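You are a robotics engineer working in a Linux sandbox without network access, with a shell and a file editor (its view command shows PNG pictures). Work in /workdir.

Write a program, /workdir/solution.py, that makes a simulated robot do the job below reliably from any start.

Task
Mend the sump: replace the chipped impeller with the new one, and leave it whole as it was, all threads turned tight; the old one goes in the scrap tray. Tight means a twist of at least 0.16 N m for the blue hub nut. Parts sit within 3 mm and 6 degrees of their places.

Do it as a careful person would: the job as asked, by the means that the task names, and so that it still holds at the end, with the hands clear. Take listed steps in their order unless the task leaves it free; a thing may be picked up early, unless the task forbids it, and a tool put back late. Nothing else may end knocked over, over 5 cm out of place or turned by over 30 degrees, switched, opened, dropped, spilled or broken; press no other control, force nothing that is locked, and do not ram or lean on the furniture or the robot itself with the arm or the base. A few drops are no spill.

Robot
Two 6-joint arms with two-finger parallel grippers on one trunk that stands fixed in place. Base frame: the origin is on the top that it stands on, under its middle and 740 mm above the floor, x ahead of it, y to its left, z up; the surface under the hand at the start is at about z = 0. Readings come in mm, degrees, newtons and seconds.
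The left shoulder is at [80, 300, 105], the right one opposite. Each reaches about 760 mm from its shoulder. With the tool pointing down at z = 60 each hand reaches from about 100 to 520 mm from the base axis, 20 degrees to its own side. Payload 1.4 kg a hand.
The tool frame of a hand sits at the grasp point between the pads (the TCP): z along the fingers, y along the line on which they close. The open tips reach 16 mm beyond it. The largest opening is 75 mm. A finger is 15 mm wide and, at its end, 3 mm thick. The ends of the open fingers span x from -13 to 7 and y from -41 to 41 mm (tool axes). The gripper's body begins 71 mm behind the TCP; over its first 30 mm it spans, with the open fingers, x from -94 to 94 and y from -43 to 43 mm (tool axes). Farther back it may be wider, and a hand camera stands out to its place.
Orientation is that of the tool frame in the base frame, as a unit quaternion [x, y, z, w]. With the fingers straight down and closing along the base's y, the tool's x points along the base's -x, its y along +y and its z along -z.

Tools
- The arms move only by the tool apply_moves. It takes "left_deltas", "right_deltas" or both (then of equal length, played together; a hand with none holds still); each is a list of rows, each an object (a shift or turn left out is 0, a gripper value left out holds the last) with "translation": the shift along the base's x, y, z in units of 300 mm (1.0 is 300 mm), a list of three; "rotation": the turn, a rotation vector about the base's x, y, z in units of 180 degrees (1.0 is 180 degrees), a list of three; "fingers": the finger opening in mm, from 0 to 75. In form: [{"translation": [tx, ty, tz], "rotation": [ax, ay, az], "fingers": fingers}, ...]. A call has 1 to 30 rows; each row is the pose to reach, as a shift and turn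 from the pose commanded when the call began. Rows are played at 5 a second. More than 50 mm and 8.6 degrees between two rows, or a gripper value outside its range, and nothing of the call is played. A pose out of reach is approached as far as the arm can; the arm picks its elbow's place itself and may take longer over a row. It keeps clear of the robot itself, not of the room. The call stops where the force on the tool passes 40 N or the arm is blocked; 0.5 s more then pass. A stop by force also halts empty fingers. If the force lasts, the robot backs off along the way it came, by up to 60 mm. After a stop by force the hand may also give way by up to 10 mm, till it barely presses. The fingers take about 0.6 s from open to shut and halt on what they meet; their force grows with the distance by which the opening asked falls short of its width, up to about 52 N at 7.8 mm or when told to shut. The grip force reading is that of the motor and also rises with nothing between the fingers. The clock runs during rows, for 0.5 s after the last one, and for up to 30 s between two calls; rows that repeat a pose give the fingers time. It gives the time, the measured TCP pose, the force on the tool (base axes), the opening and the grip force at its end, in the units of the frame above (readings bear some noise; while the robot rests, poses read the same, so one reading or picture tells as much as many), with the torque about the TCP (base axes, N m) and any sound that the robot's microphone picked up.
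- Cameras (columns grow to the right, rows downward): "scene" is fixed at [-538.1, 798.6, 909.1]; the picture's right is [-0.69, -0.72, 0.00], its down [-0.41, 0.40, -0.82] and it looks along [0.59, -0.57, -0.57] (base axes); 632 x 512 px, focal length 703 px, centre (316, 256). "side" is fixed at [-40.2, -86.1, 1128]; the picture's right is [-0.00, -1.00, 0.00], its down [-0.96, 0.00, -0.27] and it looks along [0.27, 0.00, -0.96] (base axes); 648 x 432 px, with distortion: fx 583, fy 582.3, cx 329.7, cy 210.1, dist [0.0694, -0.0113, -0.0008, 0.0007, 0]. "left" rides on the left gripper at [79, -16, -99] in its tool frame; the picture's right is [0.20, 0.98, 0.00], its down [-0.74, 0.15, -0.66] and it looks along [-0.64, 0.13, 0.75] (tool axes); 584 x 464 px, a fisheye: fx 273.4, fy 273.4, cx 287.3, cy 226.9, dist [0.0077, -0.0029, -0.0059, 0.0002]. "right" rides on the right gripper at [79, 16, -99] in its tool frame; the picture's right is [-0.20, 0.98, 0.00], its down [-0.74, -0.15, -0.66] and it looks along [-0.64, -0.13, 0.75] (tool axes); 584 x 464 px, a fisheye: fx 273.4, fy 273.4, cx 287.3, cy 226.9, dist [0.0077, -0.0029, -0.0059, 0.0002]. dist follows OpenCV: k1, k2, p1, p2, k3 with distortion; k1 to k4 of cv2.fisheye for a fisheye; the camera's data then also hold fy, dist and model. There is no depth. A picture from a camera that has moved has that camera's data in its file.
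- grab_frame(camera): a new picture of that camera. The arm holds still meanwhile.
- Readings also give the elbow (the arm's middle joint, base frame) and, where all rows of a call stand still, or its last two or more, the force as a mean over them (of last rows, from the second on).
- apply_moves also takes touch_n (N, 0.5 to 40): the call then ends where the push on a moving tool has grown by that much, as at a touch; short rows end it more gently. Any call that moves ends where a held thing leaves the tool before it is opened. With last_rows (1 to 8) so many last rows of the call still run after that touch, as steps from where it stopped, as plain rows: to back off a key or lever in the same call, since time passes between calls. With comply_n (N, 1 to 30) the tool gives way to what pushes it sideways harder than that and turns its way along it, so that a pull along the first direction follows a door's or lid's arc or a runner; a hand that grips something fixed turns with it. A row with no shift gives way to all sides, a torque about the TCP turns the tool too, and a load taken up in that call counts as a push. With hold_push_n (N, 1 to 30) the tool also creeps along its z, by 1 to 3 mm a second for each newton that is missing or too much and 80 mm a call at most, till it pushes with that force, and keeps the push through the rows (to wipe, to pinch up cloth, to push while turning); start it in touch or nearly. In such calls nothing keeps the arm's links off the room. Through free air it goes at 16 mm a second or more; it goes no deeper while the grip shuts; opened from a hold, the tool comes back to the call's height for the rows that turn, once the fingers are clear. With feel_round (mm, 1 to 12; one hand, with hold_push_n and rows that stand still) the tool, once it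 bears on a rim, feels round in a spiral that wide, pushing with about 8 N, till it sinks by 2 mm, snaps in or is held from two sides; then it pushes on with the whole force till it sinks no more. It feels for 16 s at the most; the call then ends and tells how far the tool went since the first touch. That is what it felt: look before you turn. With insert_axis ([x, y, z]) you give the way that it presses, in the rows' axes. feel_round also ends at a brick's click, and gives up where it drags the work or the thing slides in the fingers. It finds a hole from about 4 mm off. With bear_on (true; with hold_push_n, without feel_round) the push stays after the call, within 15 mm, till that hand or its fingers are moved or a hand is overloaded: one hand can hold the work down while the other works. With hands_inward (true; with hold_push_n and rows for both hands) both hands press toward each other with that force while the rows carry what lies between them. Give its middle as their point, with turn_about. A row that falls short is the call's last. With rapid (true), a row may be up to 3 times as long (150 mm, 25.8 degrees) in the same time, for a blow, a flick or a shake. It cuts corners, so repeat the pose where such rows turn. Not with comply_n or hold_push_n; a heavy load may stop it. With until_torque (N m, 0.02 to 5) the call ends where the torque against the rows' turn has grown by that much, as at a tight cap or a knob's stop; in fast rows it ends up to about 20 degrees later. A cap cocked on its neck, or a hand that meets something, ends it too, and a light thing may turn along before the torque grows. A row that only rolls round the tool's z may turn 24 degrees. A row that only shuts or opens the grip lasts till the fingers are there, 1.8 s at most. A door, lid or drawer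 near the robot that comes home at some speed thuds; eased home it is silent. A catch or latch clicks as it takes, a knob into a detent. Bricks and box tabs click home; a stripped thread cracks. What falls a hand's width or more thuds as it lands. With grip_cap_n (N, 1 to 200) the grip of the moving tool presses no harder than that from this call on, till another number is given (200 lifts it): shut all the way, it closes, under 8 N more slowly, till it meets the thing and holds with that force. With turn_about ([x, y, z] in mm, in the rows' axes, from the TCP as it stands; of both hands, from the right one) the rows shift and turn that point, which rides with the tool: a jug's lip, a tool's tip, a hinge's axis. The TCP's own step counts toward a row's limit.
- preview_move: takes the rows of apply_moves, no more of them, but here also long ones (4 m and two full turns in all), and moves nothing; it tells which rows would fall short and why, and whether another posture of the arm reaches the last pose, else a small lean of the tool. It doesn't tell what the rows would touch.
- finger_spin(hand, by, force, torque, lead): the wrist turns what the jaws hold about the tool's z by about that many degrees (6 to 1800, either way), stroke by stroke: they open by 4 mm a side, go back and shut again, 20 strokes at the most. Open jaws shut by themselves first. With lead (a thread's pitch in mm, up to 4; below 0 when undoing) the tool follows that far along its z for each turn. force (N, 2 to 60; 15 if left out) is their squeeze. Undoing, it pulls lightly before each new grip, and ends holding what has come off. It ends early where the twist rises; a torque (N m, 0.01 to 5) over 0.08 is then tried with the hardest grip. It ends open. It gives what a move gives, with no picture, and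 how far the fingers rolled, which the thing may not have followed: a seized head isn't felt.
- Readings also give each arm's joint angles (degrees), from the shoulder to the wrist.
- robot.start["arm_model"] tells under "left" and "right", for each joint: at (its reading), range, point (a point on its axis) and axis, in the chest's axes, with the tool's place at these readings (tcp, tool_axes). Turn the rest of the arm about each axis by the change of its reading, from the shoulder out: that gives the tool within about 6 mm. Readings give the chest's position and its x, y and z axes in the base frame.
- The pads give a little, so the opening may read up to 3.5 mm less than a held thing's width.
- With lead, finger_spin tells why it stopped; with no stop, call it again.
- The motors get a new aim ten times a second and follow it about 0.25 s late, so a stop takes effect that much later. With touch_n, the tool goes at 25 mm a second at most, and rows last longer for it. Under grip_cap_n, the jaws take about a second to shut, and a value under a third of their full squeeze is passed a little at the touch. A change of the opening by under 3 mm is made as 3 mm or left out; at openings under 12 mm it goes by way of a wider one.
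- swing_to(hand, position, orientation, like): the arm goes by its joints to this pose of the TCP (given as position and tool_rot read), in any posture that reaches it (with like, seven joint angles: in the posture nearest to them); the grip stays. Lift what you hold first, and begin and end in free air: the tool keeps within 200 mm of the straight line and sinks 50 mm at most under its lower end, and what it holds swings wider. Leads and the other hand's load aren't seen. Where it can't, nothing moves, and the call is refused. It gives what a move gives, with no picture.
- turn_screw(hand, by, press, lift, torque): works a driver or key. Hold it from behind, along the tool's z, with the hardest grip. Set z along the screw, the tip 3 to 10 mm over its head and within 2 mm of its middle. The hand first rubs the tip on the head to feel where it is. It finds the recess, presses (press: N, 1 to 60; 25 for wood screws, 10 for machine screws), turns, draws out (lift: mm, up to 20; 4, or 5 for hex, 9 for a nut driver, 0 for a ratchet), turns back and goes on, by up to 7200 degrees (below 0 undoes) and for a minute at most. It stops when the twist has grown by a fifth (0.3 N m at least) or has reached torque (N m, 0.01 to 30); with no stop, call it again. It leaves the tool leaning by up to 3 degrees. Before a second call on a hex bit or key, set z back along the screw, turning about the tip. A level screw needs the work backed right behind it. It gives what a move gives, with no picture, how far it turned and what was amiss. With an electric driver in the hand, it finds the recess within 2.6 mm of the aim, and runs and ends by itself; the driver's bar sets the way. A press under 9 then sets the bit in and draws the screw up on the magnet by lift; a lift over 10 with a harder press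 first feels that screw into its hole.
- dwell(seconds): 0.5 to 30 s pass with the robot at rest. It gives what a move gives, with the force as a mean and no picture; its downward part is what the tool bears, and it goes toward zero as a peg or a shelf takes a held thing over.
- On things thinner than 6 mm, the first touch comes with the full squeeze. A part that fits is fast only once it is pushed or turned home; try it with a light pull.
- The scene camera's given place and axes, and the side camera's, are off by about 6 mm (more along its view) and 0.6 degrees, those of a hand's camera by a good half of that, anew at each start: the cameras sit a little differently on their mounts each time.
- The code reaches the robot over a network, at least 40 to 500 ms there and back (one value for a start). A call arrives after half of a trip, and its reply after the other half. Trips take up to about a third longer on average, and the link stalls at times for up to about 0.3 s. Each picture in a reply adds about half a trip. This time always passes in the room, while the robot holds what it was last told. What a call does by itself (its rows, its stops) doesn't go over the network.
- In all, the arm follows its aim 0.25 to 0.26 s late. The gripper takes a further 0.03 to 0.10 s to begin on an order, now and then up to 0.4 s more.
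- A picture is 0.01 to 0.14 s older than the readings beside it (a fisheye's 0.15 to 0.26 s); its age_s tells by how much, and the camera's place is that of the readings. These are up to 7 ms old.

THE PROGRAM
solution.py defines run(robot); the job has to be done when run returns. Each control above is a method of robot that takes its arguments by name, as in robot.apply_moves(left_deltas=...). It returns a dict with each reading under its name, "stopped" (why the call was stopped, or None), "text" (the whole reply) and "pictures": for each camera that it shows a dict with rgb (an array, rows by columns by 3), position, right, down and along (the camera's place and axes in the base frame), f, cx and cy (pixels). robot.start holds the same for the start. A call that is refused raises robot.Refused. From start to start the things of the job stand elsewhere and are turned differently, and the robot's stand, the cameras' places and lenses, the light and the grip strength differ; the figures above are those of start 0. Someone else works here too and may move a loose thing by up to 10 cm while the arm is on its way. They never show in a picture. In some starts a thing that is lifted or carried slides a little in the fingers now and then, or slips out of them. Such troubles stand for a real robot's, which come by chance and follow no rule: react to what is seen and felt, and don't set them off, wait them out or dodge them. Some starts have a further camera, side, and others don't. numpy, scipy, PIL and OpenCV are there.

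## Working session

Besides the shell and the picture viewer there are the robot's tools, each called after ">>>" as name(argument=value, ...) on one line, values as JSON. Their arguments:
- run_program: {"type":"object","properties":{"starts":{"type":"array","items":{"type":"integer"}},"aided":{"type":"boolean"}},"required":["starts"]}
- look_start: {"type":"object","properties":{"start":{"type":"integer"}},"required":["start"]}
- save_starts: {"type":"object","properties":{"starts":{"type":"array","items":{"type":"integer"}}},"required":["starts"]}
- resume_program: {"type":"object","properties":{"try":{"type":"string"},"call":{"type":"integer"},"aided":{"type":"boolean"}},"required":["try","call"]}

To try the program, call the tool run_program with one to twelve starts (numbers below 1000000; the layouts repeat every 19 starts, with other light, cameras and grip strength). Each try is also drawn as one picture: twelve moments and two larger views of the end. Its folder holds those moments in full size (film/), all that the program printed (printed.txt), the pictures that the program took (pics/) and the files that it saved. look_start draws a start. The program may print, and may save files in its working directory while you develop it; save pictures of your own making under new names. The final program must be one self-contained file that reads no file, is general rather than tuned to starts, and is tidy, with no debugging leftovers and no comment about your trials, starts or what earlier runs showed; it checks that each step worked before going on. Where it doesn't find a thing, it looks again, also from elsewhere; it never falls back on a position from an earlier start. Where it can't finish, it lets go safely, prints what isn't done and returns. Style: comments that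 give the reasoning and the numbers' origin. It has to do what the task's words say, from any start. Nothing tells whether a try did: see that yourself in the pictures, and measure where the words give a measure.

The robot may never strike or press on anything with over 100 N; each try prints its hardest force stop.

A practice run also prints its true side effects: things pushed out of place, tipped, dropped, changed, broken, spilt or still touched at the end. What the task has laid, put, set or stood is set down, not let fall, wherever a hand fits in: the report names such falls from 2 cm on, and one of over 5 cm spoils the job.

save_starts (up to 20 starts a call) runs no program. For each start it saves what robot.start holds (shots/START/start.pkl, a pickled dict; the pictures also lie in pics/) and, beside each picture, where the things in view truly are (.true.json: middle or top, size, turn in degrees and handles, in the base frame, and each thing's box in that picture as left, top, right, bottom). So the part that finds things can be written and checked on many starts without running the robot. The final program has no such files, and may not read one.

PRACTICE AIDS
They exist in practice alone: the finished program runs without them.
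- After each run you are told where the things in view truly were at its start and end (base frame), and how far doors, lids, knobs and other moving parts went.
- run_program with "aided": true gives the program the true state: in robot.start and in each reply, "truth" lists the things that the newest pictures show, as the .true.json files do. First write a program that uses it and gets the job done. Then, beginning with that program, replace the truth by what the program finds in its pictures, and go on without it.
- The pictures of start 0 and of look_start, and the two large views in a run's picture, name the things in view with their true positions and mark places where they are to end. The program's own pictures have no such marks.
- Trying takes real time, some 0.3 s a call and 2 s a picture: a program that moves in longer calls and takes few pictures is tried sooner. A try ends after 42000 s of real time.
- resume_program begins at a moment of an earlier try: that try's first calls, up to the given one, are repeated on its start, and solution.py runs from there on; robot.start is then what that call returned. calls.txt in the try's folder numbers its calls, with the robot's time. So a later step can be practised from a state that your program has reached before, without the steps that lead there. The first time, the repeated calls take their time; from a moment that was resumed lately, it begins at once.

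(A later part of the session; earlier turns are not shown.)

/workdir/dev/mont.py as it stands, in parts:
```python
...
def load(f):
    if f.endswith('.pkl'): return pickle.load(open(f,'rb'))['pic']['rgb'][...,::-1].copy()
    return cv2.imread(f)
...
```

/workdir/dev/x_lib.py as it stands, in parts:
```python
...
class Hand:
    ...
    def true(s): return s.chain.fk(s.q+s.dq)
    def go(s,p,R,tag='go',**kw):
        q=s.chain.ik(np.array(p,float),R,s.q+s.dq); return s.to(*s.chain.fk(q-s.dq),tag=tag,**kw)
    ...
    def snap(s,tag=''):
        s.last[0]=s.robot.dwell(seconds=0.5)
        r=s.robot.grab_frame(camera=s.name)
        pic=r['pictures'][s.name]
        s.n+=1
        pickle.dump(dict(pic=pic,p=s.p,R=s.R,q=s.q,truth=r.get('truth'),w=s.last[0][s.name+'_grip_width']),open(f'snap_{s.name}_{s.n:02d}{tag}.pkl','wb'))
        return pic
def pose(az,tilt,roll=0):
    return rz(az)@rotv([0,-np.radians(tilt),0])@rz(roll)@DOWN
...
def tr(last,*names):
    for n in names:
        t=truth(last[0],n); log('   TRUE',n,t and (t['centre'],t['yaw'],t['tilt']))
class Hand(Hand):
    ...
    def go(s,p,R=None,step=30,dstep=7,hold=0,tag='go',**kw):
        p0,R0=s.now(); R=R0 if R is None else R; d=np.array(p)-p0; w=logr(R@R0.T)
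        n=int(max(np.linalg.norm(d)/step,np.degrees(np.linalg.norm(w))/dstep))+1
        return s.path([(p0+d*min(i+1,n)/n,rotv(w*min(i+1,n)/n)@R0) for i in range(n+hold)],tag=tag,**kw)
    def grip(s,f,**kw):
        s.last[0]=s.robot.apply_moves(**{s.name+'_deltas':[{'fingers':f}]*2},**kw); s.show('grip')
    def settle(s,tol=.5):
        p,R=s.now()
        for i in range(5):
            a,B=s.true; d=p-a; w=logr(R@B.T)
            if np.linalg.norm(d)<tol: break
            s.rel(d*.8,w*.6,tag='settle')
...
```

```bash
cd /workdir/dev; cat kin.py cam.py edge.py x_lib.py x_st0.py mk.sh lg.sh; cat e9.py
```

```text
import numpy as np, cv2
from scipy.spatial.transform import Rotation as Rot
def rotv(v):
    return cv2.Rodrigues(np.asarray(v,float).reshape(3,1))[0]
def logr(M):
    return Rot.from_matrix(M).as_rotvec()
def rz(deg): return rotv([0,0,np.radians(deg)])
DOWN=np.diag([-1.,1,-1])
J=[0,1,3,4,5,6]
class Chain:
    def __init__(s,start,hand):
        m=start['arm_model'][hand]
        c=np.array(start['chest position'],float); A=np.array(start['chest axes'],float).T
        s.at=np.array(m['at'])[J]; s.rng=np.array(m['range'])[J]
        s.pt=np.array(m['point'])[J]@A.T+c; s.ax=np.array(m['axis'])[J]@A.T
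        s.ax/=np.linalg.norm(s.ax,axis=1)[:,None]
        s.tcp=A@np.array(m['tcp'])+c
        u,_,vt=np.linalg.svd(A@np.array(m['tool_axes']).T); s.R0=u@vt
    def fk(s,q,jac=False):
        R=np.eye(3); t=np.zeros(3); ax=[]; pt=[]
        for i in range(6):
            ax.append(R@s.ax[i]); pt.append(R@s.pt[i]+t)
            Q=rotv(s.ax[i]*np.radians(q[i]-s.at[i]))
            t=t+R@(s.pt[i]-Q@s.pt[i]); R=R@Q
        p=R@s.tcp+t
        if not jac: return p,R@s.R0
        ax=np.array(ax); pt=np.array(pt)
        return p,R@s.R0,np.vstack([np.cross(ax,p-pt).T,ax.T])*np.pi/180
    def ik(s,p,R,q=None):
        if q is None:
            q=s.at.copy(); d=p-s.pt[0]
            az=np.degrees(np.arctan2(d[1],d[0]))
            q[0]=az*s.ax[0][2]
            yaw=np.degrees(np.arctan2(-R[1,0],-R[0,0]))
            q[5]=((yaw-az+180)%360-180)*np.sign(s.ax[5][2])
        q=np.array(q,float)
        for _ in range(40):
            a,B,Jm=s.fk(q,True)
            e=np.r_[p-a,logr(R@B.T)*200]; Jm[3:]*=200
            if np.abs(e).max()<0.02: return q
            dq=np.linalg.solve(Jm.T@Jm+0.01*np.eye(6),Jm.T@e)
            q+=dq*min(1,20/np.abs(dq).max())
        return None
    def margin(s,q):
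        return -99 if q is None else min((q-s.rng[:,0]).min(),(s.rng[:,1]-q).min())
class Cam:
    def __init__(s,pic):
        s.rgb=np.asarray(pic['rgb']); s.c=np.array(pic['position'],float)
        u,_,vt=np.linalg.svd(np.array([pic['right'],pic['down'],pic['along']],float).T); s.R=u@vt
        s.f=np.array([pic['f'],pic.get('fy',pic['f'])]); s.o=np.array([pic['cx'],pic['cy']])
        s.k=np.array(pic.get('dist',[0]*5),float); s.fish=pic.get('model')=='fisheye'
    def pix(s,X):
        x,y,z=X[...,0],X[...,1],X[...,2]; k=s.k
        if s.fish:
            r=np.hypot(x,y)+1e-9; t=np.arctan2(r,z); t2=np.minimum(t*t,2.0)
            g=t*(1+t2*(k[0]+t2*(k[1]+t2*(k[2]+t2*k[3]))))/r
            u,v=x*g,y*g
        else:
            z=np.maximum(z,1); x,y=x/z,y/z; r2=np.minimum(x*x+y*y,2.0); g=1+r2*(k[0]+r2*(k[1]+r2*k[4]))
            u=x*g+2*k[2]*x*y+k[3]*(r2+2*x*x); v=y*g+k[2]*(r2+2*y*y)+2*k[3]*x*y
        return np.stack([u,v],-1)*s.f+s.o
    def proj(s,P): return s.pix((np.asarray(P,float)-s.c)@s.R)
    def ray(s,uv):
        uv=np.asarray(uv,float).reshape(-1,1,2); K=np.array([[s.f[0],0,s.o[0]],[0,s.f[1],s.o[1]],[0,0,1]])
        n=(cv2.fisheye.undistortPoints(uv,K,s.k[:4]) if s.fish else cv2.undistortPoints(uv,K,s.k)).reshape(-1,2)
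        d=np.c_[n,np.ones(len(n))]; return d/np.linalg.norm(d,axis=1)[:,None]@s.R.T
    def on(s,uv,z):
        d=s.ray(uv); return s.c+d*((z-s.c[2])/d[:,2])[:,None]
def circ(c,r,z,n=90):
    a=np.arange(n)*2*np.pi/n
    return np.c_[c[0]+r*np.cos(a),c[1]+r*np.sin(a),np.full(n,z)]
from scipy.optimize import least_squares
def chans(rgb):
    f=cv2.GaussianBlur(rgb.astype(np.float32),(0,0),0.7)
    return {'lum':f.mean(2),'blue':f[...,2]-f[...,0],'sum':f.mean(2)+8}
def samp(img,uv):
    return cv2.remap(img,uv[...,0].astype(np.float32),uv[...,1].astype(np.float32),cv2.INTER_LINEAR,borderMode=cv2.BORDER_REPLICATE)
def ring(r,z,n,c=(0,0),a0=0,a1=360):
    a=np.radians(a0+(a1-a0)*(np.arange(n)+.5)/n); u=np.c_[np.cos(a),np.sin(a),np.zeros(n)]
    return u*r+[c[0],c[1],z],np.c_[-u[:,1],u[:,0],u[:,2]],u
def seg(a,b,out,n):
    a=np.array(a,float); b=np.array(b,float); t=(np.arange(n)+.5)[:,None]/n
    return a+(b-a)*t,np.tile((b-a)/np.linalg.norm(b-a),(n,1)),np.tile(np.array(out,float),(n,1))
def cat(*cs): return tuple(np.vstack(x) for x in zip(*cs))
def cyl(r,z0,z1,eye,n=24,c=(0,0)):
    d=eye[:2]-c; az=np.degrees(np.arctan2(d[1],d[0])); h=np.degrees(np.arccos(min(r/np.linalg.norm(d),1)))
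    cs=[ring(r,z1,n,c,az+h,az+360-h),ring(r,z0,n,c,az-h,az+h)]
    for a in np.radians([az+h,az-h]):
        u=np.array([np.cos(a),np.sin(a),0]); cs.append(seg(u*r+[*c,z0],u*r+[*c,z1],u,n//4))
    return cat(*cs)
def measure(ch,uv,nrm,name,pol,w):
    s=np.arange(-w-1,w+1.01,0.5)
    P=uv[:,None]+s[None,:,None]*nrm[:,None]; t=nrm[:,::-1]*[1,-1]
    pr=sum(samp(ch[name],P+k*t[:,None]) for k in(-1,0,1))/3; sm=samp(ch['sum'],P)
    g=(pr[:,2:]-pr[:,:-2])*pol; s=s[1:-1]
    gn=g/sm[:,1:-1]
    pk=(g[:,1:-1]>=g[:,2:])&(g[:,1:-1]>g[:,:-2])
    sc=np.where(pk,np.minimum(gn[:,1:-1],0.25)*np.exp(-.5*(s[1:-1]/w)**2),0)
    i=sc.argmax(1)+1; j=np.arange(len(i))
    a,b,c=g[j,i-1],g[j,i],g[j,i+1]
    return s[i]+0.25*(a-c)/np.minimum(a-2*b+c,-1e-6),np.where(sc.max(1)>0,gn[j,i],0)
def normals(cam,f,P,T,O):
    uv=cam.pix(f(P)); t=cam.pix(f(P+0.2*T))-uv; o=cam.pix(f(P+0.2*O))-uv
    n=t[:,::-1]*[1,-1]; n/=np.linalg.norm(n,axis=1)[:,None]+1e-12
    return uv,n*np.sign((n*o).sum(1))[:,None]
import json,pickle
class Hand:
    def __init__(s,robot,name,last):
        s.robot=robot; s.name=name; s.chain=Chain(robot.start if 'arm_model' in robot.start else ST0,name); s.dq=np.array({'left':[-.41,.75,-.39,1.28,.13,-1.94],'right':[-0.41,1.16,-0.94,2.25,1.27,-2.09]}[name]); s.last=last; s.n=0
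    @property
    def p(s): return np.array(s.last[0][s.name+'_position'],float)
    @property
    def R(s): return Rot.from_quat(s.last[0][s.name+'_tool_rot']).as_matrix()
    @property
    def q(s): return np.array(s.last[0][s.name+'_joint angles'])[J]
    def show(s,tag=''):
        r=s.last[0]; n=s.name
        extra=[l for l in r['text'].split('\n') if not (l.startswith('left_') or l.startswith('right_') or l.startswith('chest') or l.startswith('t:') or 'joints allow' in l)]
        log(tag,'t',r['t'],'P',s.true[0].round(1),'z',np.round(s.true[1][:,2],3),'yaw',round(float(np.degrees(np.arctan2(-s.true[1][0,1],s.true[1][1,1]))),1),'F',r[n+'_wrist_force'],'T',r[n+'_torque'],'w',r[n+'_grip_width'],r[n+'_finger_force'],'q',s.q,r['stopped'],extra)
    def rows(s,d,w,f=None,step=40,dstep=8,hold=0):
        d=np.array(d,float); w=np.array(w,float)
        n=int(max(np.linalg.norm(d)/step,np.degrees(np.linalg.norm(w))/dstep))+1
        rows=[{'translation':list(d*min(i+1,n)/n/300),'rotation':list(w*min(i+1,n)/n/np.pi)} for i in range(n+hold)]
        if f is not None:
            for r in rows: r['fingers']=f
        return rows
    def rel(s,d,w=(0,0,0),f=None,step=40,dstep=8,hold=0,tag='rel',**kw):
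        s.last[0]=s.robot.apply_moves(**{s.name+'_deltas':s.rows(d,w,f,step,dstep,hold)},**kw); s.show(tag)
        return s.last[0]
    def to(s,p,R,tag='to',**kw):
        return s.rel(np.array(p)-s.p,logr(R@s.R.T),tag=tag,**kw)
    @property
    def true(s): return s.chain.fk(s.q+s.dq)
    def go(s,p,R,tag='go',**kw):
        q=s.chain.ik(np.array(p,float),R,s.q+s.dq); return s.to(*s.chain.fk(q-s.dq),tag=tag,**kw)
    def call(s,fn,**kw):
        s.last[0]=getattr(s.robot,fn)(**kw); s.show(fn); return s.last[0]
    def snap(s,tag=''):
        s.last[0]=s.robot.dwell(seconds=0.5)
        r=s.robot.grab_frame(camera=s.name)
        pic=r['pictures'][s.name]
        s.n+=1
        pickle.dump(dict(pic=pic,p=s.p,R=s.R,q=s.q,truth=r.get('truth'),w=s.last[0][s.name+'_grip_width']),open(f'snap_{s.name}_{s.n:02d}{tag}.pkl','wb'))
        return pic
def pose(az,tilt,roll=0):
    return rz(az)@rotv([0,-np.radians(tilt),0])@rz(roll)@DOWN
def truth(r,name):
    for t in r.get('truth') or []:
        if t['name']==name and 'centre' in t: return t

np.set_printoptions(suppress=True,linewidth=200)
def log(*a):
    with open('log.txt','a') as f: print(*a,file=f)
def tr(last,*names):
    for n in names:
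        t=truth(last[0],n); log('   TRUE',n,t and (t['centre'],t['yaw'],t['tilt']))
class Hand(Hand):
    cmd=None
    def read_of(s,p,R,q=None):
        q=s.chain.ik(np.array(p,float),R,s.q+s.dq if q is None else q); return s.chain.fk(q-s.dq),q
    def path(s,poses,f=None,tag='path',**kw):
        if s.cmd is None: s.cmd=s.chain.fk(s.q)
        rows=[]; q=None
        for p,R in poses:
            (a,B),q=s.read_of(p,R,q)
            rows.append({'translation':list((a-s.cmd[0])/300),'rotation':list(logr(B@s.cmd[1].T)/np.pi)})
            if f is not None: rows[-1]['fingers']=f
        r=s.last[0]=s.robot.apply_moves(**{s.name+'_deltas':rows},**kw); s.show(tag)
        s.cmd=None if r['stopped'] or 'out of reach' in r['text'] else (a,B)
        return r
    def now(s):
        if s.cmd is None: s.cmd=s.chain.fk(s.q)
        return s.chain.fk(s.chain.ik(*s.cmd,s.q)+s.dq)
    def go(s,p,R=None,step=30,dstep=7,hold=0,tag='go',**kw):
        p0,R0=s.now(); R=R0 if R is None else R; d=np.array(p)-p0; w=logr(R@R0.T)
        n=int(max(np.linalg.norm(d)/step,np.degrees(np.linalg.norm(w))/dstep))+1
        return s.path([(p0+d*min(i+1,n)/n,rotv(w*min(i+1,n)/n)@R0) for i in range(n+hold)],tag=tag,**kw)
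    def grip(s,f,**kw):
        s.last[0]=s.robot.apply_moves(**{s.name+'_deltas':[{'fingers':f}]*2},**kw); s.show('grip')
    def settle(s,tol=.5):
        p,R=s.now()
        for i in range(5):
            a,B=s.true; d=p-a; w=logr(R@B.T)
            if np.linalg.norm(d)<tol: break
            s.rel(d*.8,w*.6,tag='settle')
    def turn(s,c,a,dz=0,dstep=7.5,tag='turn',**kw):
        p0,R0=s.now(); n=int(abs(a)/dstep)+1; c=np.array([c[0],c[1],0.])
        return s.path([(c+rz(a*t)@(p0-c)+[0,0,dz*t],rz(a*t)@R0) for t in (np.arange(n)+1)/n],tag=tag,**kw)
ST0={'arm_model': {'left': {'at': [0.41, 25.12, 0.0, 75.82, 79.77, 89.73, 0.4], 'range': [[-148.0, 173.0], [-88.0, 118.0], [0.0, 0.0], [2.0, 175.0], [-88.0, 88.0], [2.0, 178.0], [-118.0, 118.0]], 'point': [[60.0, 300.0, -40.9], [80.0, 299.8, 0.0], [80.0, 299.8, 0.0], [192.1, 299.0, 239.1], [444.0, 297.2, 251.5], [482.6, 296.9, 177.0], [442.6, 297.1, 142.2]], 'axis': [[0.0, 0.0, -1.0], [0.0072, 1.0, 0.0], [0.0, 0.0, 0.0], [0.0072, 1.0, 0.0], [0.0072, 1.0, 0.0], [0.9999, -0.0072, -0.0124], [0.0125, 0.0046, 0.9999]], 'slides': [False, False, False, False, False, False, False], 'tcp': [397.0, 296.5, 11.8], 'tool_axes': [[-0.9999, 0.0002, 0.0125], [0.0002, 1.0, -0.0046], [-0.0125, -0.0046, -0.9999]]}, 'right': {'at': [0.35, 25.85, 0.0, 73.7, 81.7, 89.77, 0.39], 'range': [[-148.0, 173.0], [-88.0, 118.0], [0.0, 0.0], [2.0, 175.0], [-88.0, 88.0], [2.0, 178.0], [-118.0, 118.0]], 'point': [[60.0, -300.0, -40.9], [80.0, -299.9, 0.0], [80.0, -299.9, 0.0], [195.1, -299.1, 237.6], [446.7, -297.6, 256.1], [484.5, -297.4, 181.3], [444.3, -297.5, 146.9]], 'axis': [[0.0, 0.0, 1.0], [-0.0062, 1.0, 0.0], [0.0, 0.0, 0.0], [-0.0062, 1.0, 0.0], [-0.0062, 1.0, 0.0], [-0.9997, -0.0062, 0.0219], [-0.0219, 0.0039, -0.9998]], 'slides': [False, False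, False, False, False, False, False], 'tcp': [397.4, -296.9, 16.9], 'tool_axes': [[-0.9998, 0.0007, 0.0219], [0.0007, 1.0, 0.0039], [-0.0219, 0.0039, -0.9998]]}}, 'chest position': [-0.1, 0.3, 104.8], 'chest axes': [[1.0, 0.0, 0.0], [0.0, 1.0, 0.0], [0.0, 0.0, 1.0]]}
#!/bin/bash
cd /workdir/dev; cat "$@" > /workdir/solution.py
#!/bin/bash
d=$(ls -dt /workdir/runs/* | head -1); echo $d; sed 's/ q \[[^]]*\]//; s/ z \[[^]]*\]//; s/None \[\]//' $d/log.txt
def run(robot):
    last=[robot.start]; L=Hand(robot,'left',last); Rr=Hand(robot,'right',last)
    Rr.go([283,14,100],pose(55,4,25),f=30); Rr.go([283,14,75]); Rr.settle(.8); Rr.snap()
    Rr.grip(0,grip_cap_n=35); tr(last,'chipped impeller')
    for z in(80,85,90,95,100):
        Rr.go([283,14,z]); tr(last,'chipped impeller')
    Rr.snap()
    Rr.go([283,14,130],pose(55,8,25)); Rr.snap()
    Rr.go([314,-146,120],pose(35,0,0)); Rr.snap()
    Rr.go([314,-146,27]); tr(last,'chipped impeller'); Rr.grip(35); Rr.go([314,-146,80]); Rr.snap()
    Rr.go([283,-40,120],pose(55,4,0),f=75)
    Rr.go([283,0,105],pose(55,4,0),f=40); Rr.snap()
    Rr.go([283,14,85],pose(55,4,0),f=30); Rr.snap()
    Rr.go([283,14,85],pose(55,4,-50),f=30); Rr.snap()
    Rr.go([283,14,85],pose(55,4,50),f=30); Rr.snap()
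    Rr.go([283,14,130],pose(55,8,25))
    Rr.go([280,-280,150],pose(0,5))
```

```bash
cd /workdir; ls runs/010_start0 runs/010_start0/pics | head -80; cat runs/010_start0/log.txt | cut -c1-200 | tail -40; cat dev/mont.py; cat shots/0/pics/*scene*.true.json 2>/dev/null | head -c 3000; ls shots/0 shots/0/pics
```

```text
runs/010_start0:
calls.txt
film
film.png
log.txt
pics
printed.txt
snap_left_01.pkl
snap_left_02.pkl
snap_left_03.pkl
snap_left_04.pkl
snap_left_05.pkl
snap_left_06.pkl
snap_right_01.pkl
snap_right_02.pkl
snap_right_03.pkl
snap_right_04.pkl
solution.py

runs/010_start0/pics:
230_left.json
230_left.png
234_left.json
234_left.png
240_left.json
240_left.png
244_left.json
244_left.png
247_left.json
247_left.png
250_left.json
250_left.png
253_left.json
253_left.png
260_right.json
260_right.png
263_right.json
263_right.png
266_right.json
266_right.png
269_right.json
269_right.png
go t 343.2 P [220.3 249.5 165.2] z [ 0.096 -0.096 -0.991] yaw -47.1 F [1.1, -2.3, 0.4] T [0.05, -0.05, 0.1] w 36.7 24.9 q [ 21.4 -20.4 111.   80.6  86.7 -24. ] None []
go t 344.9 P [219.7 252.   44. ] z [ 0.101 -0.096 -0.99 ] yaw -47.1 F [1.3, -1.3, 2.0] T [0.03, 0.08, 0.05] w 36.7 24.7 q [ 20.8 -20.4 138.8  52.6  86.7 -24.6] None []
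   TRUE filter screen ([222.0, 250.0, 32.0], -90.0, 1)
go t 347.4 P [218.5 252.1  34.9] z [ 0.097 -0.095 -0.991] yaw -47.1 F [0.2, 1.0, 0.4] T [0.0, 0.03, 0.02] w 36.7 25.1 q [ 20.9 -19.8 140.6  50.4  86.7 -24.5] None ["left hand out of reach, approached 
   TRUE filter screen ([221.0, 251.0, 24.0], -90.0, 1)
grip t 348.7 P [218.8 250.8  34.8] z [ 0.1   -0.097 -0.99 ] yaw -47.1 F [-0.3, 0.4, 0.6] T [0.01, 0.02, 0.0] w 59.7 0.1 q [ 21.2 -19.8 140.6  50.2  86.7 -24.2] None []
go t 349.7 P [218.1 250.4  77.1] z [ 0.095 -0.096 -0.991] yaw -47.2 F [-0.4, 0.9, -2.3] T [-0.04, -0.07, -0.04] w 59.7 0.1 q [ 21.4 -21.9 132.1  61.1  86.7 -24.1] None []
   TRUE filter screen ([222.0, 250.0, 11.0], -90.0, 0)
go t 352.5 P [218.4 249.9 167. ] z [ 0.099 -0.098 -0.99 ] yaw -47.2 F [-2.3, 1.7, -3.7] T [0.0, -0.07, -0.06] w 59.7 0.1 q [ 21.5 -20.9 110.9  81.   86.7 -24. ] None []
go t 354.1 P [232.7 110.8 179.3] z [ 0.096 -0.109 -0.989] yaw -47.3 F [-0.1, 1.5, -2.0] T [-0.07, -0.01, -0.06] w 59.7 0.1 q [47.9 -1.  91.9 79.1 89.7  2.2] None []
go t 356.7 P [282.8  50.7 157.3] z [ 0.089 -0.106 -0.99 ] yaw -47.2 F [-3.3, 4.2, -4.1] T [-0.01, 0.0, -0.06] w 59.7 0.0 q [48.4 16.1 77.3 77.  89.6  2.8] None []
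go t 360.2 P [282.3  13.1 153.2] z [ 0.136 -0.154 -0.979] yaw 2.1 F [3.6, -5.2, 2.2] T [0.05, 0.06, -0.03] w 30.8 0.1 q [47.2 14.7 80.8 71.  89.5 51.5] None []
go t 362.6 P [281.6  13.7 103. ] z [ 0.055 -0.063 -0.997] yaw 2.8 F [0.4, -0.2, 1.8] T [0.03, 0.05, -0.03] w 30.8 0.0 q [47.3 20.8 83.9 68.9 89.7 51.7] None []
go t 365.2 P [283.4  12.2 155.1] z [ 0.136 -0.147 -0.98 ] yaw 2.3 F [-1.0, 1.2, -3.2] T [-0.05, -0.02, -0.02] w 30.8 0.0 q [47.3 15.4 79.4 72.  89.8 51.7] None []
go t 367.6 P [281.8 278.2 168.1] z [ 0.147 -0.007 -0.989] yaw -0.2 F [3.6, -0.5, 1.7] T [0.0, -0.01, 0.1] w 30.8 0.1 q [  5.4  -8.8 101.7  77.   90.2   6.7] None []
go t 369.1 P [ 301.8 -282.8  170.7] z [ 0.164 -0.001 -0.986] yaw 0.1 F [2.5, -0.5, 1.6] T [-0.01, 0.02, 0.04] w 74.9 0.1 q [ 4.2 -5.8 98.6 75.3 89.4  5.7] None []
go t 371.5 P [253.8 -41.7 158.6] z [ 0.105  0.144 -0.984] yaw 54.7 F [-1.5, -1.8, -2.4] T [0.03, -0.03, -0.04] w 74.9 0.1 q [53.6 10.7 83.8 72.8 88.6  0.6] None []
go t 374.1 P [283.   13.9 139.6] z [ 0.102  0.145 -0.984] yaw 55.0 F [-3.7, -5.4, -3.7] T [0.07, -0.04, 0.04] w 29.6 0.0 q [55.  25.1 68.8 73.4 88.7  1.7] None []
go t 377.0 P [283.5  13.1 102.4] z [ 0.043  0.062 -0.997] yaw 84.4 F [-0.6, -2.1, 0.3] T [-0.04, 0.06, -0.08] w 29.6 0.1 q [ 57.9  29.1  71.7  72.4  88.9 -24.9] None []
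go t 381.4 P [281.2  16.2  99. ] z [ 0.026  0.056 -0.998] yaw 5.6 F [6.0, 6.0, 1.3] T [-0.04, 0.09, 0.05] w 29.6 0.0 q [50.4 28.1 74.3 71.7 87.8 46.6] None []
import cv2,numpy as np,sys,pickle
def load(f):
    if f.endswith('.pkl'): return pickle.load(open(f,'rb'))['pic']['rgb'][...,::-1].copy()
    return cv2.imread(f)
if __name__=='__main__':
    cols=int(sys.argv[1]); sc=float(sys.argv[2]); fs=sys.argv[3:]
    crop=None
    if ',' in fs[0]: crop=[int(x) for x in fs[0].split(',')]; fs=fs[1:]
    ims=[load(f) for f in fs]
    if crop: ims=[i[crop[1]:crop[3],crop[0]:crop[2]] for i in ims]
    h,w=ims[0].shape[:2]
    ims=[cv2.resize(i,(int(w*sc),int(h*sc)),interpolation=cv2.INTER_CUBIC if sc>1 else cv2.INTER_AREA) for i in ims]
    for i,f in zip(ims,fs): cv2.putText(i,f.split('/')[-1][:-4],(3,12),0,0.45,(0,255,255),1)
    while len(ims)%cols: ims.append(ims[0]*0)
    cv2.imwrite('/tmp/m.png',np.vstack([np.hstack(ims[i:i+cols]) for i in range(0,len(ims),cols)]))
{"time_s": 0.0, "things": [{"name": "new impeller", "centre": [83.0, 150.0, 11.0], "size": [48.0, 46.0, 22.0], "yaw": 133.0, "tilt": 0, "foot_top_z": [0.0, 22.0], "box": [328, 376, 355, 398]}, {"name": "filter screen", "centre": [283.0, 60.0, 83.0], "size": [164.0, 164.0, 22.0], "yaw": -90.0, "tilt": 0, "foot_top_z": [72.0, 94.0], "box": [259, 262, 343, 311]}, {"name": "spare spray arm", "centre": [283.0, 60.0, 104.0], "size": [300.0, 42.0, 20.0], "yaw": -90.0, "tilt": 0, "foot_top_z": [94.0, 114.0], "box": [260, 240, 357, 303]}, {"name": "blue hub nut", "centre": [283.0, 60.0, 125.0], "size": [34.0, 34.0, 20.0], "yaw": -90.0, "tilt": 0, "foot_top_z": [115.0, 135.0], "box": [291, 256, 310, 273]}, {"name": "scrap tray", "top": [314.0, -146.0, 4.0], "size": [110.0, 90.0], "yaw": 109.0}, {"name": "sump leaflet", "centre":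 [506.0, -240.0, 133.0], "size": [420.0, 193.0, 265.0], "yaw": -89.0, "tilt": 0, "foot_top_z": [0.0, 265.0], "box": [242, 94, 414, 262]}, {"name": "white key cap", "centre": [348.0, 450.0, 14.0], "size": [20.0, 16.0, 28.0], "yaw": -95.0, "tilt": 0, "foot_top_z": [0.0, 28.0], "box": [105, 381, 121, 401]}, {"name": "scrap tray", "centre": [314.0, -146.0, 13.0], "size": [120.0, 100.0, 25.0], "yaw": -71.0, "tilt": 0, "foot_top_z": [0.0, 25.0], "box": [332, 239, 391, 285]}, {"name": "purple key cap", "centre": [348.0, 510.0, 14.0], "size": [20.0, 16.0, 28.0], "yaw": -85.0, "tilt": 0, "foot_top_z": [0.0, 28.0], "box": [73, 399, 91, 420]}, {"name": "panel fascia", "centre": [233.0, 475.0, 21.0], "size": [270.0, 100.0, 41.0], "yaw": -92.0, "tilt": 0, "foot_top_z": [0.0, 41.0], "box": [43, 375, 223, 509]}, {"name": "thumb nut", "centre": [418.0, 540.0, 8.0], "size": [27.0, 27.0, 15.0], "yaw": -90.0, "tilt": 0, "foot_top_z": [0.0, 15.0], "box": [38, 391, 56, 406]}, {"name": "red key cap", "centre": [348.0, 570.0, 14.0], "size": [20.0, 16.0, 28.0], "yaw": -100.0, "tilt": 0, "foot_top_z": [0.0, 28.0], "box": [40, 418, 58, 439]}, {"name": "thumb nut", "centre": [418.0, 610.0, 8.0], "size": [27.0, 27.0, 15.0], "yaw": -90.0, "tilt": 0, "foot_top_z": [0.0, 15.0], "box": [0, 412, 17, 428]}, {"name": "green key cap", "centre": [348.0, 630.0, 14.0], "size": [20.0, 16.0, 28.0], "yaw": -80.0, "tilt": 0, "foot_top_z": [0.0, 28.0], "box": [4, 437, 24, 460]}, {"name": "grey bonnet", "centre": [173.0, -600.0, 30.0], "size": [42.0, 42.0, 60.0], "yaw": -90.0, "tilt": 0, "foot_top_z": [0.0, 60.0], "box": [521, 193, 539, 219]}]}shots/0:
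pics
start.pkl

shots/0/pics:
000_left.json
000_left.png
000_left.true.json
000_right.json
000_right.png
000_right.true.json
000_scene.json
000_scene.png
000_scene.true.json
000_side.json
000_side.png
000_side.true.json
```

View /workdir/start0/pics/000_scene.png

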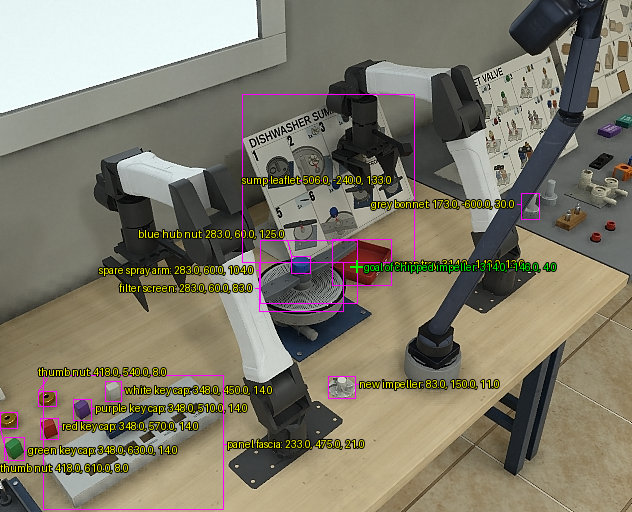

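```bash
cd /workdir; python3 dev/mont.py 2 1 runs/010_start0/snap_left_05.pkl runs/010_start0/snap_left_07.pkl runs/010_start0/snap_right_01.pkl runs/010_start0/snap_right_04.pkl 2>&1 | tail -1; python3 dev/mont.py 2 1 runs/010_start0/snap_left_04.pkl runs/010_start0/snap_left_06.pkl runs/010_start0/snap_right_02.pkl runs/010_start0/snap_right_03.pkl; cat runs/011_start0/log.txt | cut -c1-220 | head -20
```

```text
FileNotFoundError: [Errno 2] No such file or directory: 'runs/010_start0/snap_left_07.pkl'
go t 385.8 P [284.5  12.1 100.3] z [ 0.042  0.062 -0.997] yaw 79.5 F [-4.5, -5.3, -3.2] T [0.08, -0.05, 0.07] w 29.6 0.0 q [ 57.2  29.4  71.7  72.1  88.8 -20.7] None []
go t 386.6 P [284.   11.5  88.2] z [ 0.045  0.075 -0.996] yaw 79.5 F [0.9, 3.2, 8.8] T [0.19, 0.03, 0.03] w 29.6 0.0 q [ 57.1  28.4  75.9  68.2  88.5 -20.8] None []
settle t 387.4 P [282.3  10.6  85. ] z [ 0.043  0.07  -0.997] yaw 79.8 F [2.4, 0.5, 9.7] T [0.39, 0.08, 0.09] w 29.6 0.3 q [ 57.3  28.3  76.8  67.7  88.6 -20.9] None []
settle t 388.4 P [281.9  10.2  84.4] z [ 0.041  0.067 -0.997] yaw 79.7 F [-3.6, -8.5, 8.7] T [0.48, 0.03, 0.07] w 29.6 0.1 q [ 57.3  28.4  76.8  67.8  88.6 -20.8] None []
settle t 389.2 P [282.1  10.6  83.7] z [ 0.041  0.067 -0.997] yaw 79.7 F [-1.9, -7.5, 10.9] T [0.67, 0.12, 0.1] w 29.6 0.0 q [ 57.3  28.5  76.8  67.7  88.6 -20.8] None []
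settle t 390.1 P [282.5  10.3  83.9] z [ 0.043  0.052 -0.998] yaw 80.0 F [-3.0, -7.6, 14.7] T [0.81, 0.15, 0.11] w 29.6 0.0 q [ 57.5  29.2  75.8  68.7  89.2 -20.9] None []
settle t 390.9 P [282.1  10.5  83.3] z [ 0.044  0.049 -0.998] yaw 80.0 F [-2.9, -9.4, 17.3] T [0.98, 0.14, 0.14] w 29.6 0.0 q [ 57.6  29.3  75.8  68.7  89.3 -20.8] None []
grip t 394.3 P [272.4  10.2  83.7] z [ 0.013  0.038 -0.999] yaw 80.4 F [-5.5, -8.7, 18.0] T [1.28, -0.29, 0.13] w 5.9 31.1 q [ 58.3  29.5  75.5  70.3  88.2 -20.4] None []
   TRUE chipped impeller ([283.0, 14.0, 58.0], -90.0, 0)
go t 395.1 P [272.3  10.2  83.7] z [ 0.013  0.038 -0.999] yaw 80.3 F [-5.1, -9.7, 13.9] T [1.11, -0.27, 0.15] w 5.9 31.7 q [ 58.3  29.5  75.5  70.3  88.2 -20.3] None []
   TRUE chipped impeller ([283.0, 14.0, 58.0], -90.0, 0)
go t 396.0 P [272.3  10.2  84.6] z [ 0.011  0.035 -0.999] yaw 80.3 F [-5.8, -11.5, 12.1] T [1.11, -0.3, 0.18] w 5.9 32.0 q [ 58.3  29.7  75.   70.8  88.2 -20.3] None []
   TRUE chipped impeller ([283.0, 14.0, 58.0], -90.0, 0)
go t 396.8 P [272.1  10.3  85.2] z [ 0.006  0.03  -1.   ] yaw 80.4 F [-3.6, -7.0, 11.8] T [0.9, -0.22, 0.09] w 5.9 31.8 q [ 58.3  30.1  74.3  71.5  88.1 -20.4] None []
   TRUE chipped impeller ([283.0, 14.0, 58.0], -90.0, 0)
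go t 397.7 P [271.6   9.6  85.2] z [ 0.003  0.025 -1.   ] yaw 80.4 F [-5.9, -9.6, 7.5] T [0.93, -0.26, 0.08] w 5.9 31.7 q [ 58.3  30.2  74.2  71.8  88.1 -20.4] None []
   TRUE chipped impeller ([283.0, 14.0, 58.0], -90.0, 0)
go t 398.5 P [272.1   9.1  85.5] z [ 0.     0.021 -1.   ] yaw 80.3 F [-5.6, -10.0, 6.5] T [0.81, -0.24, 0.05] w 5.9 31.6 q [ 58.2  30.5  73.7  72.3  88.1 -20.4] None []
   TRUE chipped impeller ([283.0, 14.0, 58.0], -90.0, 0)
go t 400.9 P [271.7   9.3  88. ] z [ 0.001  0.019 -1.   ] yaw 80.3 F [1.6, 2.2, 1.9] T [-0.23, 0.23, 0.06] w 5.9 31.9 q [ 58.3  30.6  73.   73.   88.2 -20.3] None []
```

View /tmp/m.png

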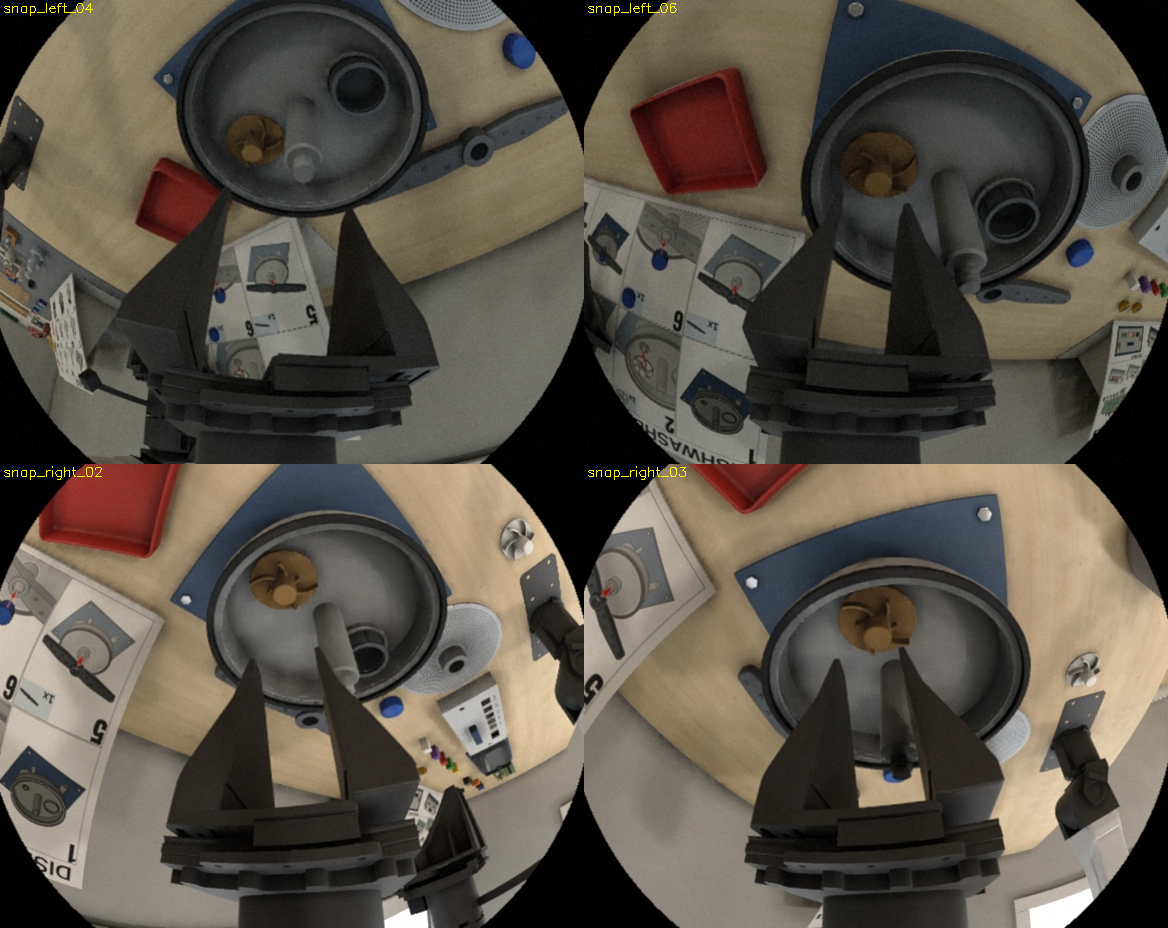

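```bash
cd /workdir/dev; cat > e10.py <<'EOF'
def run(robot):
    last=[robot.start]; L=Hand(robot,'left',last); Rr=Hand(robot,'right',last)
    Rr.go([283,14,105],pose(55,0,-80),f=30); Rr.settle(.8); Rr.go([283,14,85]); Rr.settle(.8); Rr.snap()
    Rr.go([283,14,75]); Rr.settle(.8); Rr.snap()
    Rr.grip(0,grip_cap_n=35); tr(last,'chipped impeller'); Rr.snap()
    for z in(80,85,90,95,100,105,110):
        Rr.go([283,14,z]); tr(last,'chipped impeller')
    Rr.snap()
    Rr.go([283,14,125],pose(55,3,-80)); Rr.snap()
    Rr.go([314,-146,120],pose(35,0,0)); Rr.snap()
    Rr.go([314,-146,33]); tr(last,'chipped impeller'); Rr.grip(35); Rr.go([314,-146,80]); Rr.snap()
    Rr.go([283,-40,125],pose(55,4,-60),f=75)
    Rr.go([283,0,150],pose(55,8,-60),f=30); Rr.snap()
    Rr.go([283,10,105],pose(55,4,-80),f=30); Rr.snap()
    Rr.go([283,14,80],pose(55,0,-80),f=30); Rr.snap()
    Rr.go([283,14,70],pose(55,0,-80),f=30); Rr.snap()
    Rr.go([283,14,130],pose(55,4,-80))
    Rr.go([280,-280,150],pose(0,5))
EOF
./mk.sh kin.py x_st0.py x_lib.py e10.py
python3 - <<'EOF'
import json
for i in range(19):
    T={}
    for c in ('scene','side','left','right'):
        try:
            for t in json.load(open(f'/workdir/shots/{i}/pics/000_{c}.true.json'))['things']:
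                if 'centre' in t: T[t['name']]=t
        except FileNotFoundError: pass
    print(i,[ (T[n]['centre'][:2],T[n]['yaw']) if n in T else None for n in('blue hub nut','new impeller','scrap tray','sump leaflet')])
EOF
```

```text
0 [([283.0, 60.0], -90.0), ([83.0, 150.0], 133.0), ([314.0, -146.0], -71.0), ([506.0, -240.0], -89.0)]
1 [([233.0, -40.0], -90.0), ([311.0, 137.0], -41.0), ([238.0, -238.0], -77.0), ([478.0, -366.0], -86.0)]
2 [([283.0, 60.0], -90.0), ([248.0, 273.0], 157.0), ([245.0, -247.0], -117.0), ([552.0, -264.0], -86.0)]
3 [([333.0, 60.0], -90.0), ([446.0, 260.0], -143.0), ([271.0, -165.0], -68.0), ([596.0, -158.0], -96.0)]
4 [([333.0, -90.0], -90.0), ([109.0, -22.0], -22.0), ([331.0, -361.0], -121.0), ([569.0, -304.0], -83.0)]
5 [([233.0, 10.0], -90.0), ([64.0, 130.0], 98.0), ([238.0, -254.0], -70.0), ([471.0, -210.0], -88.0)]
6 [([283.0, 60.0], -90.0), ([176.0, 212.0], 53.0), ([233.0, -224.0], -119.0), ([549.0, -280.0], -88.0)]
7 [([233.0, 10.0], -90.0), ([224.0, 183.0], -132.0), ([234.0, -231.0], -95.0), ([478.0, -322.0], -95.0)]
8 [([333.0, 10.0], -90.0), ([100.0, 114.0], -22.0), ([297.0, -162.0], -93.0), ([603.0, -225.0], -94.0)]
9 [([333.0, 10.0], -90.0), ([143.0, 201.0], 73.0), ([387.0, -288.0], -90.0), ([579.0, -276.0], -93.0)]
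10 [([233.0, -90.0], -90.0), ([159.0, 127.0], 118.0), ([238.0, -326.0], -123.0), ([467.0, -324.0], -85.0)]
11 [([233.0, 10.0], -90.0), ([273.0, 170.0], 82.0), ([281.0, -179.0], -84.0), ([512.0, -341.0], -89.0)]
12 [([233.0, 60.0], -90.0), ([28.0, 124.0], -43.0), ([292.0, -211.0], -109.0), ([516.0, -243.0], -90.0)]
13 [([333.0, 110.0], -90.0), ([21.0, 173.0], 14.0), ([360.0, -156.0], -119.0), ([563.0, -146.0], -94.0)]
14 [([283.0, 60.0], -90.0), ([170.0, 231.0], -55.0), ([243.0, -229.0], -69.0), ([526.0, -180.0], -83.0)]
15 [([283.0, 10.0], -90.0), ([219.0, 171.0], 75.0), ([258.0, -183.0], -76.0), ([541.0, -321.0], -86.0)]
16 [([333.0, 110.0], -90.0), ([96.0, 71.0], 0.0), ([361.0, -158.0], -62.0), ([609.0, -98.0], -87.0)]
17 [([233.0, 10.0], -90.0), ([97.0, 154.0], 62.0), ([285.0, -296.0], -123.0), ([490.0, -344.0], -91.0)]
18 [([283.0, 110.0], -90.0), ([287.0, 244.0], -105.0), ([300.0, -169.0], -97.0), ([549.0, -135.0], -88.0)]
```

>>> resume_program(try="010_start0", call=228, aided=true)

```text
start 0: the program ran to its end; ended at 434 s after 56 calls; force stops 0; side effects: none; picture: runs/012_start0/film.png
truly, at the start (base frame, mm): new impeller middle [83.0, 150.0, 11.0], turned 133.0 degrees; filter screen middle [283.0, 60.0, 83.0], turned -90.0 degrees; spare spray arm middle [283.0, 60.0, 104.0], turned -90.0 degrees; blue hub nut middle [283.0, 60.0, 125.0], turned -90.0 degrees; scrap tray top [314.0, -146.0, 4.0], turned 109.0 degrees; sump leaflet middle [506.0, -240.0, 133.0], turned -89.0 degrees; white key cap middle [348.0, 450.0, 14.0], turned -95.0 degrees; scrap tray middle [314.0, -146.0, 13.0], turned -71.0 degrees; purple key cap middle [348.0, 510.0, 14.0], turned -85.0 degrees; panel fascia middle [233.0, 475.0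, 21.0], turned -92.0 degrees; thumb nut middle [418.0, 540.0, 8.0], turned -90.0 degrees; red key cap middle [348.0, 570.0, 14.0], turned -100.0 degrees; thumb nut middle [418.0, 610.0, 8.0], turned -90.0 degrees; green key cap middle [348.0, 630.0, 14.0], turned -80.0 degrees; grey bonnet middle [173.0, -600.0, 30.0], turned -90.0 degrees
truly, at the end (base frame, mm): new impeller middle [83.0, 150.0, 11.0], turned 133.0 degrees; debris cup middle [283.0, 106.0, 57.0], turned -90.0 degrees; filter screen middle [222.0, 250.0, 11.0], turned -90.0 degrees; spare spray arm middle [423.0, 196.0, 10.0], turned -89.0 degrees; blue hub nut middle [334.0, 277.0, 10.0], turned 2.0 degrees; chipped impeller middle [315.0, -143.0, 15.0], turned -30.0 degrees; scrap tray top [314.0, -146.0, 4.0], turned 109.0 degrees; scrap tray middle [314.0, -146.0, 13.0], turned -71.0 degrees; sump leaflet middle [506.0, -240.0, 133.0], turned -89.0 degrees; white key cap middle [348.0, 450.0, 14.0], turned -95.0 degrees; panel fascia middle [233.0, 475.0, 21.0], turned -92.0 degrees; purple key cap middle [348.0, 510.0, 14.0], turned -85.0 degrees; thumb nut middle [418.0, 540.0, 8.0], turned -90.0 degrees; red key cap middle [348.0, 570.0, 14.0], turned -100.0 degrees; grey bonnet middle [173.0, -600.0, 30.0], turned -90.0 degrees; green key cap middle [348.0, 630.0, 14.0], turned -80.0 degrees
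```

```bash
cd /workdir; dev/lg.sh | cut -c1-190; python3 dev/mont.py 3 1.3 150,60,450,330 runs/012_start0/snap_right_{02,03,04,05,06,07,09,10,11}.pkl
```

```text
/workdir/runs/012_start0
go t 384.4 P [283.2  14.9 103.9] yaw -25.0 F [-1.2, 0.2, -0.8] T [0.07, -0.03, 0.02] w 29.6 0.1 
settle t 385.2 P [283.6  13.7 105.6] yaw -25.2 F [-3.0, -2.7, -2.0] T [-0.01, -0.02, -0.03] w 29.6 0.1 
settle t 386.2 P [282.6  13.5 106. ] yaw -25.1 F [6.0, 5.4, 2.4] T [0.01, 0.04, 0.08] w 29.6 0.0 
settle t 387.0 P [284.3  12.7 106.2] yaw -25.3 F [0.0, -0.1, 0.3] T [-0.08, -0.03, -0.05] w 29.6 0.0 
settle t 387.8 P [282.3  13.4 106.3] yaw -24.9 F [-1.5, -2.3, -1.1] T [0.01, -0.04, 0.01] w 29.6 0.0 
settle t 388.6 P [283.7  13.9 105.8] yaw -24.9 F [0.2, 0.4, 1.1] T [-0.06, 0.01, -0.01] w 29.6 0.0 
go t 389.5 P [283.1  14.2  87.2] yaw -24.9 F [1.6, 0.9, 1.3] T [-0.06, 0.06, 0.05] w 29.6 0.1 
settle t 390.3 P [283.8  14.1  84.9] yaw -25.0 F [3.8, 4.2, 2.2] T [-0.01, 0.0, -0.02] w 29.6 0.0 
settle t 391.2 P [281.8  13.8  83.1] yaw -24.8 F [2.0, 1.1, 1.9] T [-0.02, 0.05, -0.02] w 29.6 0.1 
settle t 392.0 P [282.4  14.1  83.8] yaw -24.9 F [0.3, 0.6, -0.1] T [0.03, 0.02, 0.07] w 29.6 0.0 
settle t 393.0 P [283.   14.2  85.2] yaw -25.0 F [3.6, 3.3, 1.6] T [0.01, 0.03, 0.04] w 29.6 0.0 
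go t 395.2 P [282.6  13.8  76.4] yaw -25.0 F [3.9, 4.3, 1.4] T [-0.04, 0.03, -0.02] w 29.6 0.0 
settle t 396.0 P [282.9  14.1  76.4] yaw -25.0 F [-0.1, -0.1, 1.4] T [0.0, 0.02, 0.0] w 29.6 0.0 
settle t 396.8 P [283.2  14.4  75.5] yaw -25.0 F [0.4, -0.3, 1.0] T [-0.05, 0.07, 0.0] w 29.6 0.1 
grip t 400.0 P [282.3  11.5  72.9] yaw -25.0 F [0.3, -1.0, 0.6] T [-0.03, -0.04, 0.04] w 14.8 34.2 
   TRUE chipped impeller ([283.0, 14.0, 58.0], -90.0, 0)
go t 402.1 P [282.8  11.1  72.9] yaw -25.1 F [-5.9, -5.9, -4.2] T [0.19, -0.17, -0.05] w 14.8 34.1 
   TRUE chipped impeller ([283.0, 14.0, 58.0], -90.0, 0)
go t 403.0 P [282.3  10.5  73. ] yaw -25.1 F [-5.8, -5.1, -3.5] T [0.16, -0.09, -0.01] w 14.8 34.1 
   TRUE chipped impeller ([283.0, 14.0, 58.0], -90.0, 0)
go t 403.8 P [282.8  10.7  73.7] yaw -25.1 F [-8.0, -7.6, -8.2] T [0.3, -0.16, 0.02] w 14.8 34.5 
   TRUE chipped impeller ([283.0, 14.0, 58.0], -90.0, 0)
go t 404.6 P [281.7  11.   74.2] yaw -24.9 F [-3.8, -4.2, -10.3] T [0.22, -0.03, 0.05] w 14.8 34.4 
   TRUE chipped impeller ([283.0, 14.0, 58.0], -90.0, 0)
go t 405.5 P [283.6  12.6  87.1] yaw -24.9 F [1.1, 1.4, -1.4] T [-0.03, -0.05, 0.01] w 14.8 35.1 None ['heard: pop']
   TRUE chipped impeller ([284.0, 15.0, 72.0], -90.0, 0)
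go t 406.3 P [284.5  12.7  95. ] yaw -25.0 F [-0.2, 0.0, -2.6] T [-0.02, -0.08, 0.0] w 14.8 34.5 
   TRUE chipped impeller ([285.0, 16.0, 80.0], -90.0, 1)
go t 407.1 P [284.5  12.7 103.8] yaw -25.1 F [-2.6, -1.6, -2.2] T [0.01, -0.09, 0.03] w 14.8 35.1 
   TRUE chipped impeller ([285.0, 16.0, 89.0], -90.0, 1)
go t 409.3 P [285.   12.9 121.2] yaw -25.1 F [-3.7, -2.4, -0.7] T [-0.02, -0.08, -0.01] w 14.8 34.4 
go t 413.0 P [ 315.2 -144.4  115.5] yaw 34.8 F [-2.8, 0.0, -1.9] T [0.03, -0.05, -0.05] w 14.8 34.6 
go t 415.6 P [ 314.5 -145.4   32.7] yaw 34.7 F [0.4, 0.9, 1.0] T [-0.04, 0.07, 0.01] w 14.8 34.4 
   TRUE chipped impeller ([316.0, -143.0, 18.0], -30.0, 1)
grip t 416.8 P [ 313.3 -145.6   30.7] yaw 34.8 F [0.8, 1.1, 0.4] T [-0.06, 0.02, -0.01] w 34.7 0.1 
go t 417.9 P [ 313.5 -146.7   73.4] yaw 34.7 F [-3.2, -0.8, -2.0] T [0.01, -0.06, -0.01] w 34.7 0.0 
go t 421.1 P [285.6 -41.6 123. ] yaw -5.0 F [3.0, 2.1, 1.5] T [0.01, 0.05, 0.06] w 74.9 0.0 
go t 422.2 P [285.   -1.4 147.7] yaw -5.1 F [-4.1, -5.8, -4.4] T [0.06, -0.03, 0.03] w 44.9 0.0 
go t 424.7 P [284.5  11.1 105.1] yaw -24.8 F [2.0, 0.4, 2.8] T [-0.05, 0.09, 0.07] w 29.6 0.1 
go t 426.9 P [285.1  13.5  77.9] yaw -25.1 F [-3.5, -4.6, -2.4] T [0.06, -0.03, -0.01] w 29.6 0.0 
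go t 429.0 P [285.5  14.   71. ] yaw -25.1 F [0.4, 0.2, 0.4] T [-0.03, 0.05, 0.01] w 29.6 0.1 
go t 431.5 P [284.3  15.1 123.5] yaw -25.0 F [4.0, 4.4, 1.2] T [0.01, 0.03, 0.09] w 29.6 0.0 
go t 434.1 P [ 281.9 -278.4  147.3] yaw -0.2 F [2.1, -0.6, -0.2] T [0.0, -0.04, -0.05] w 29.6 0.0 
```

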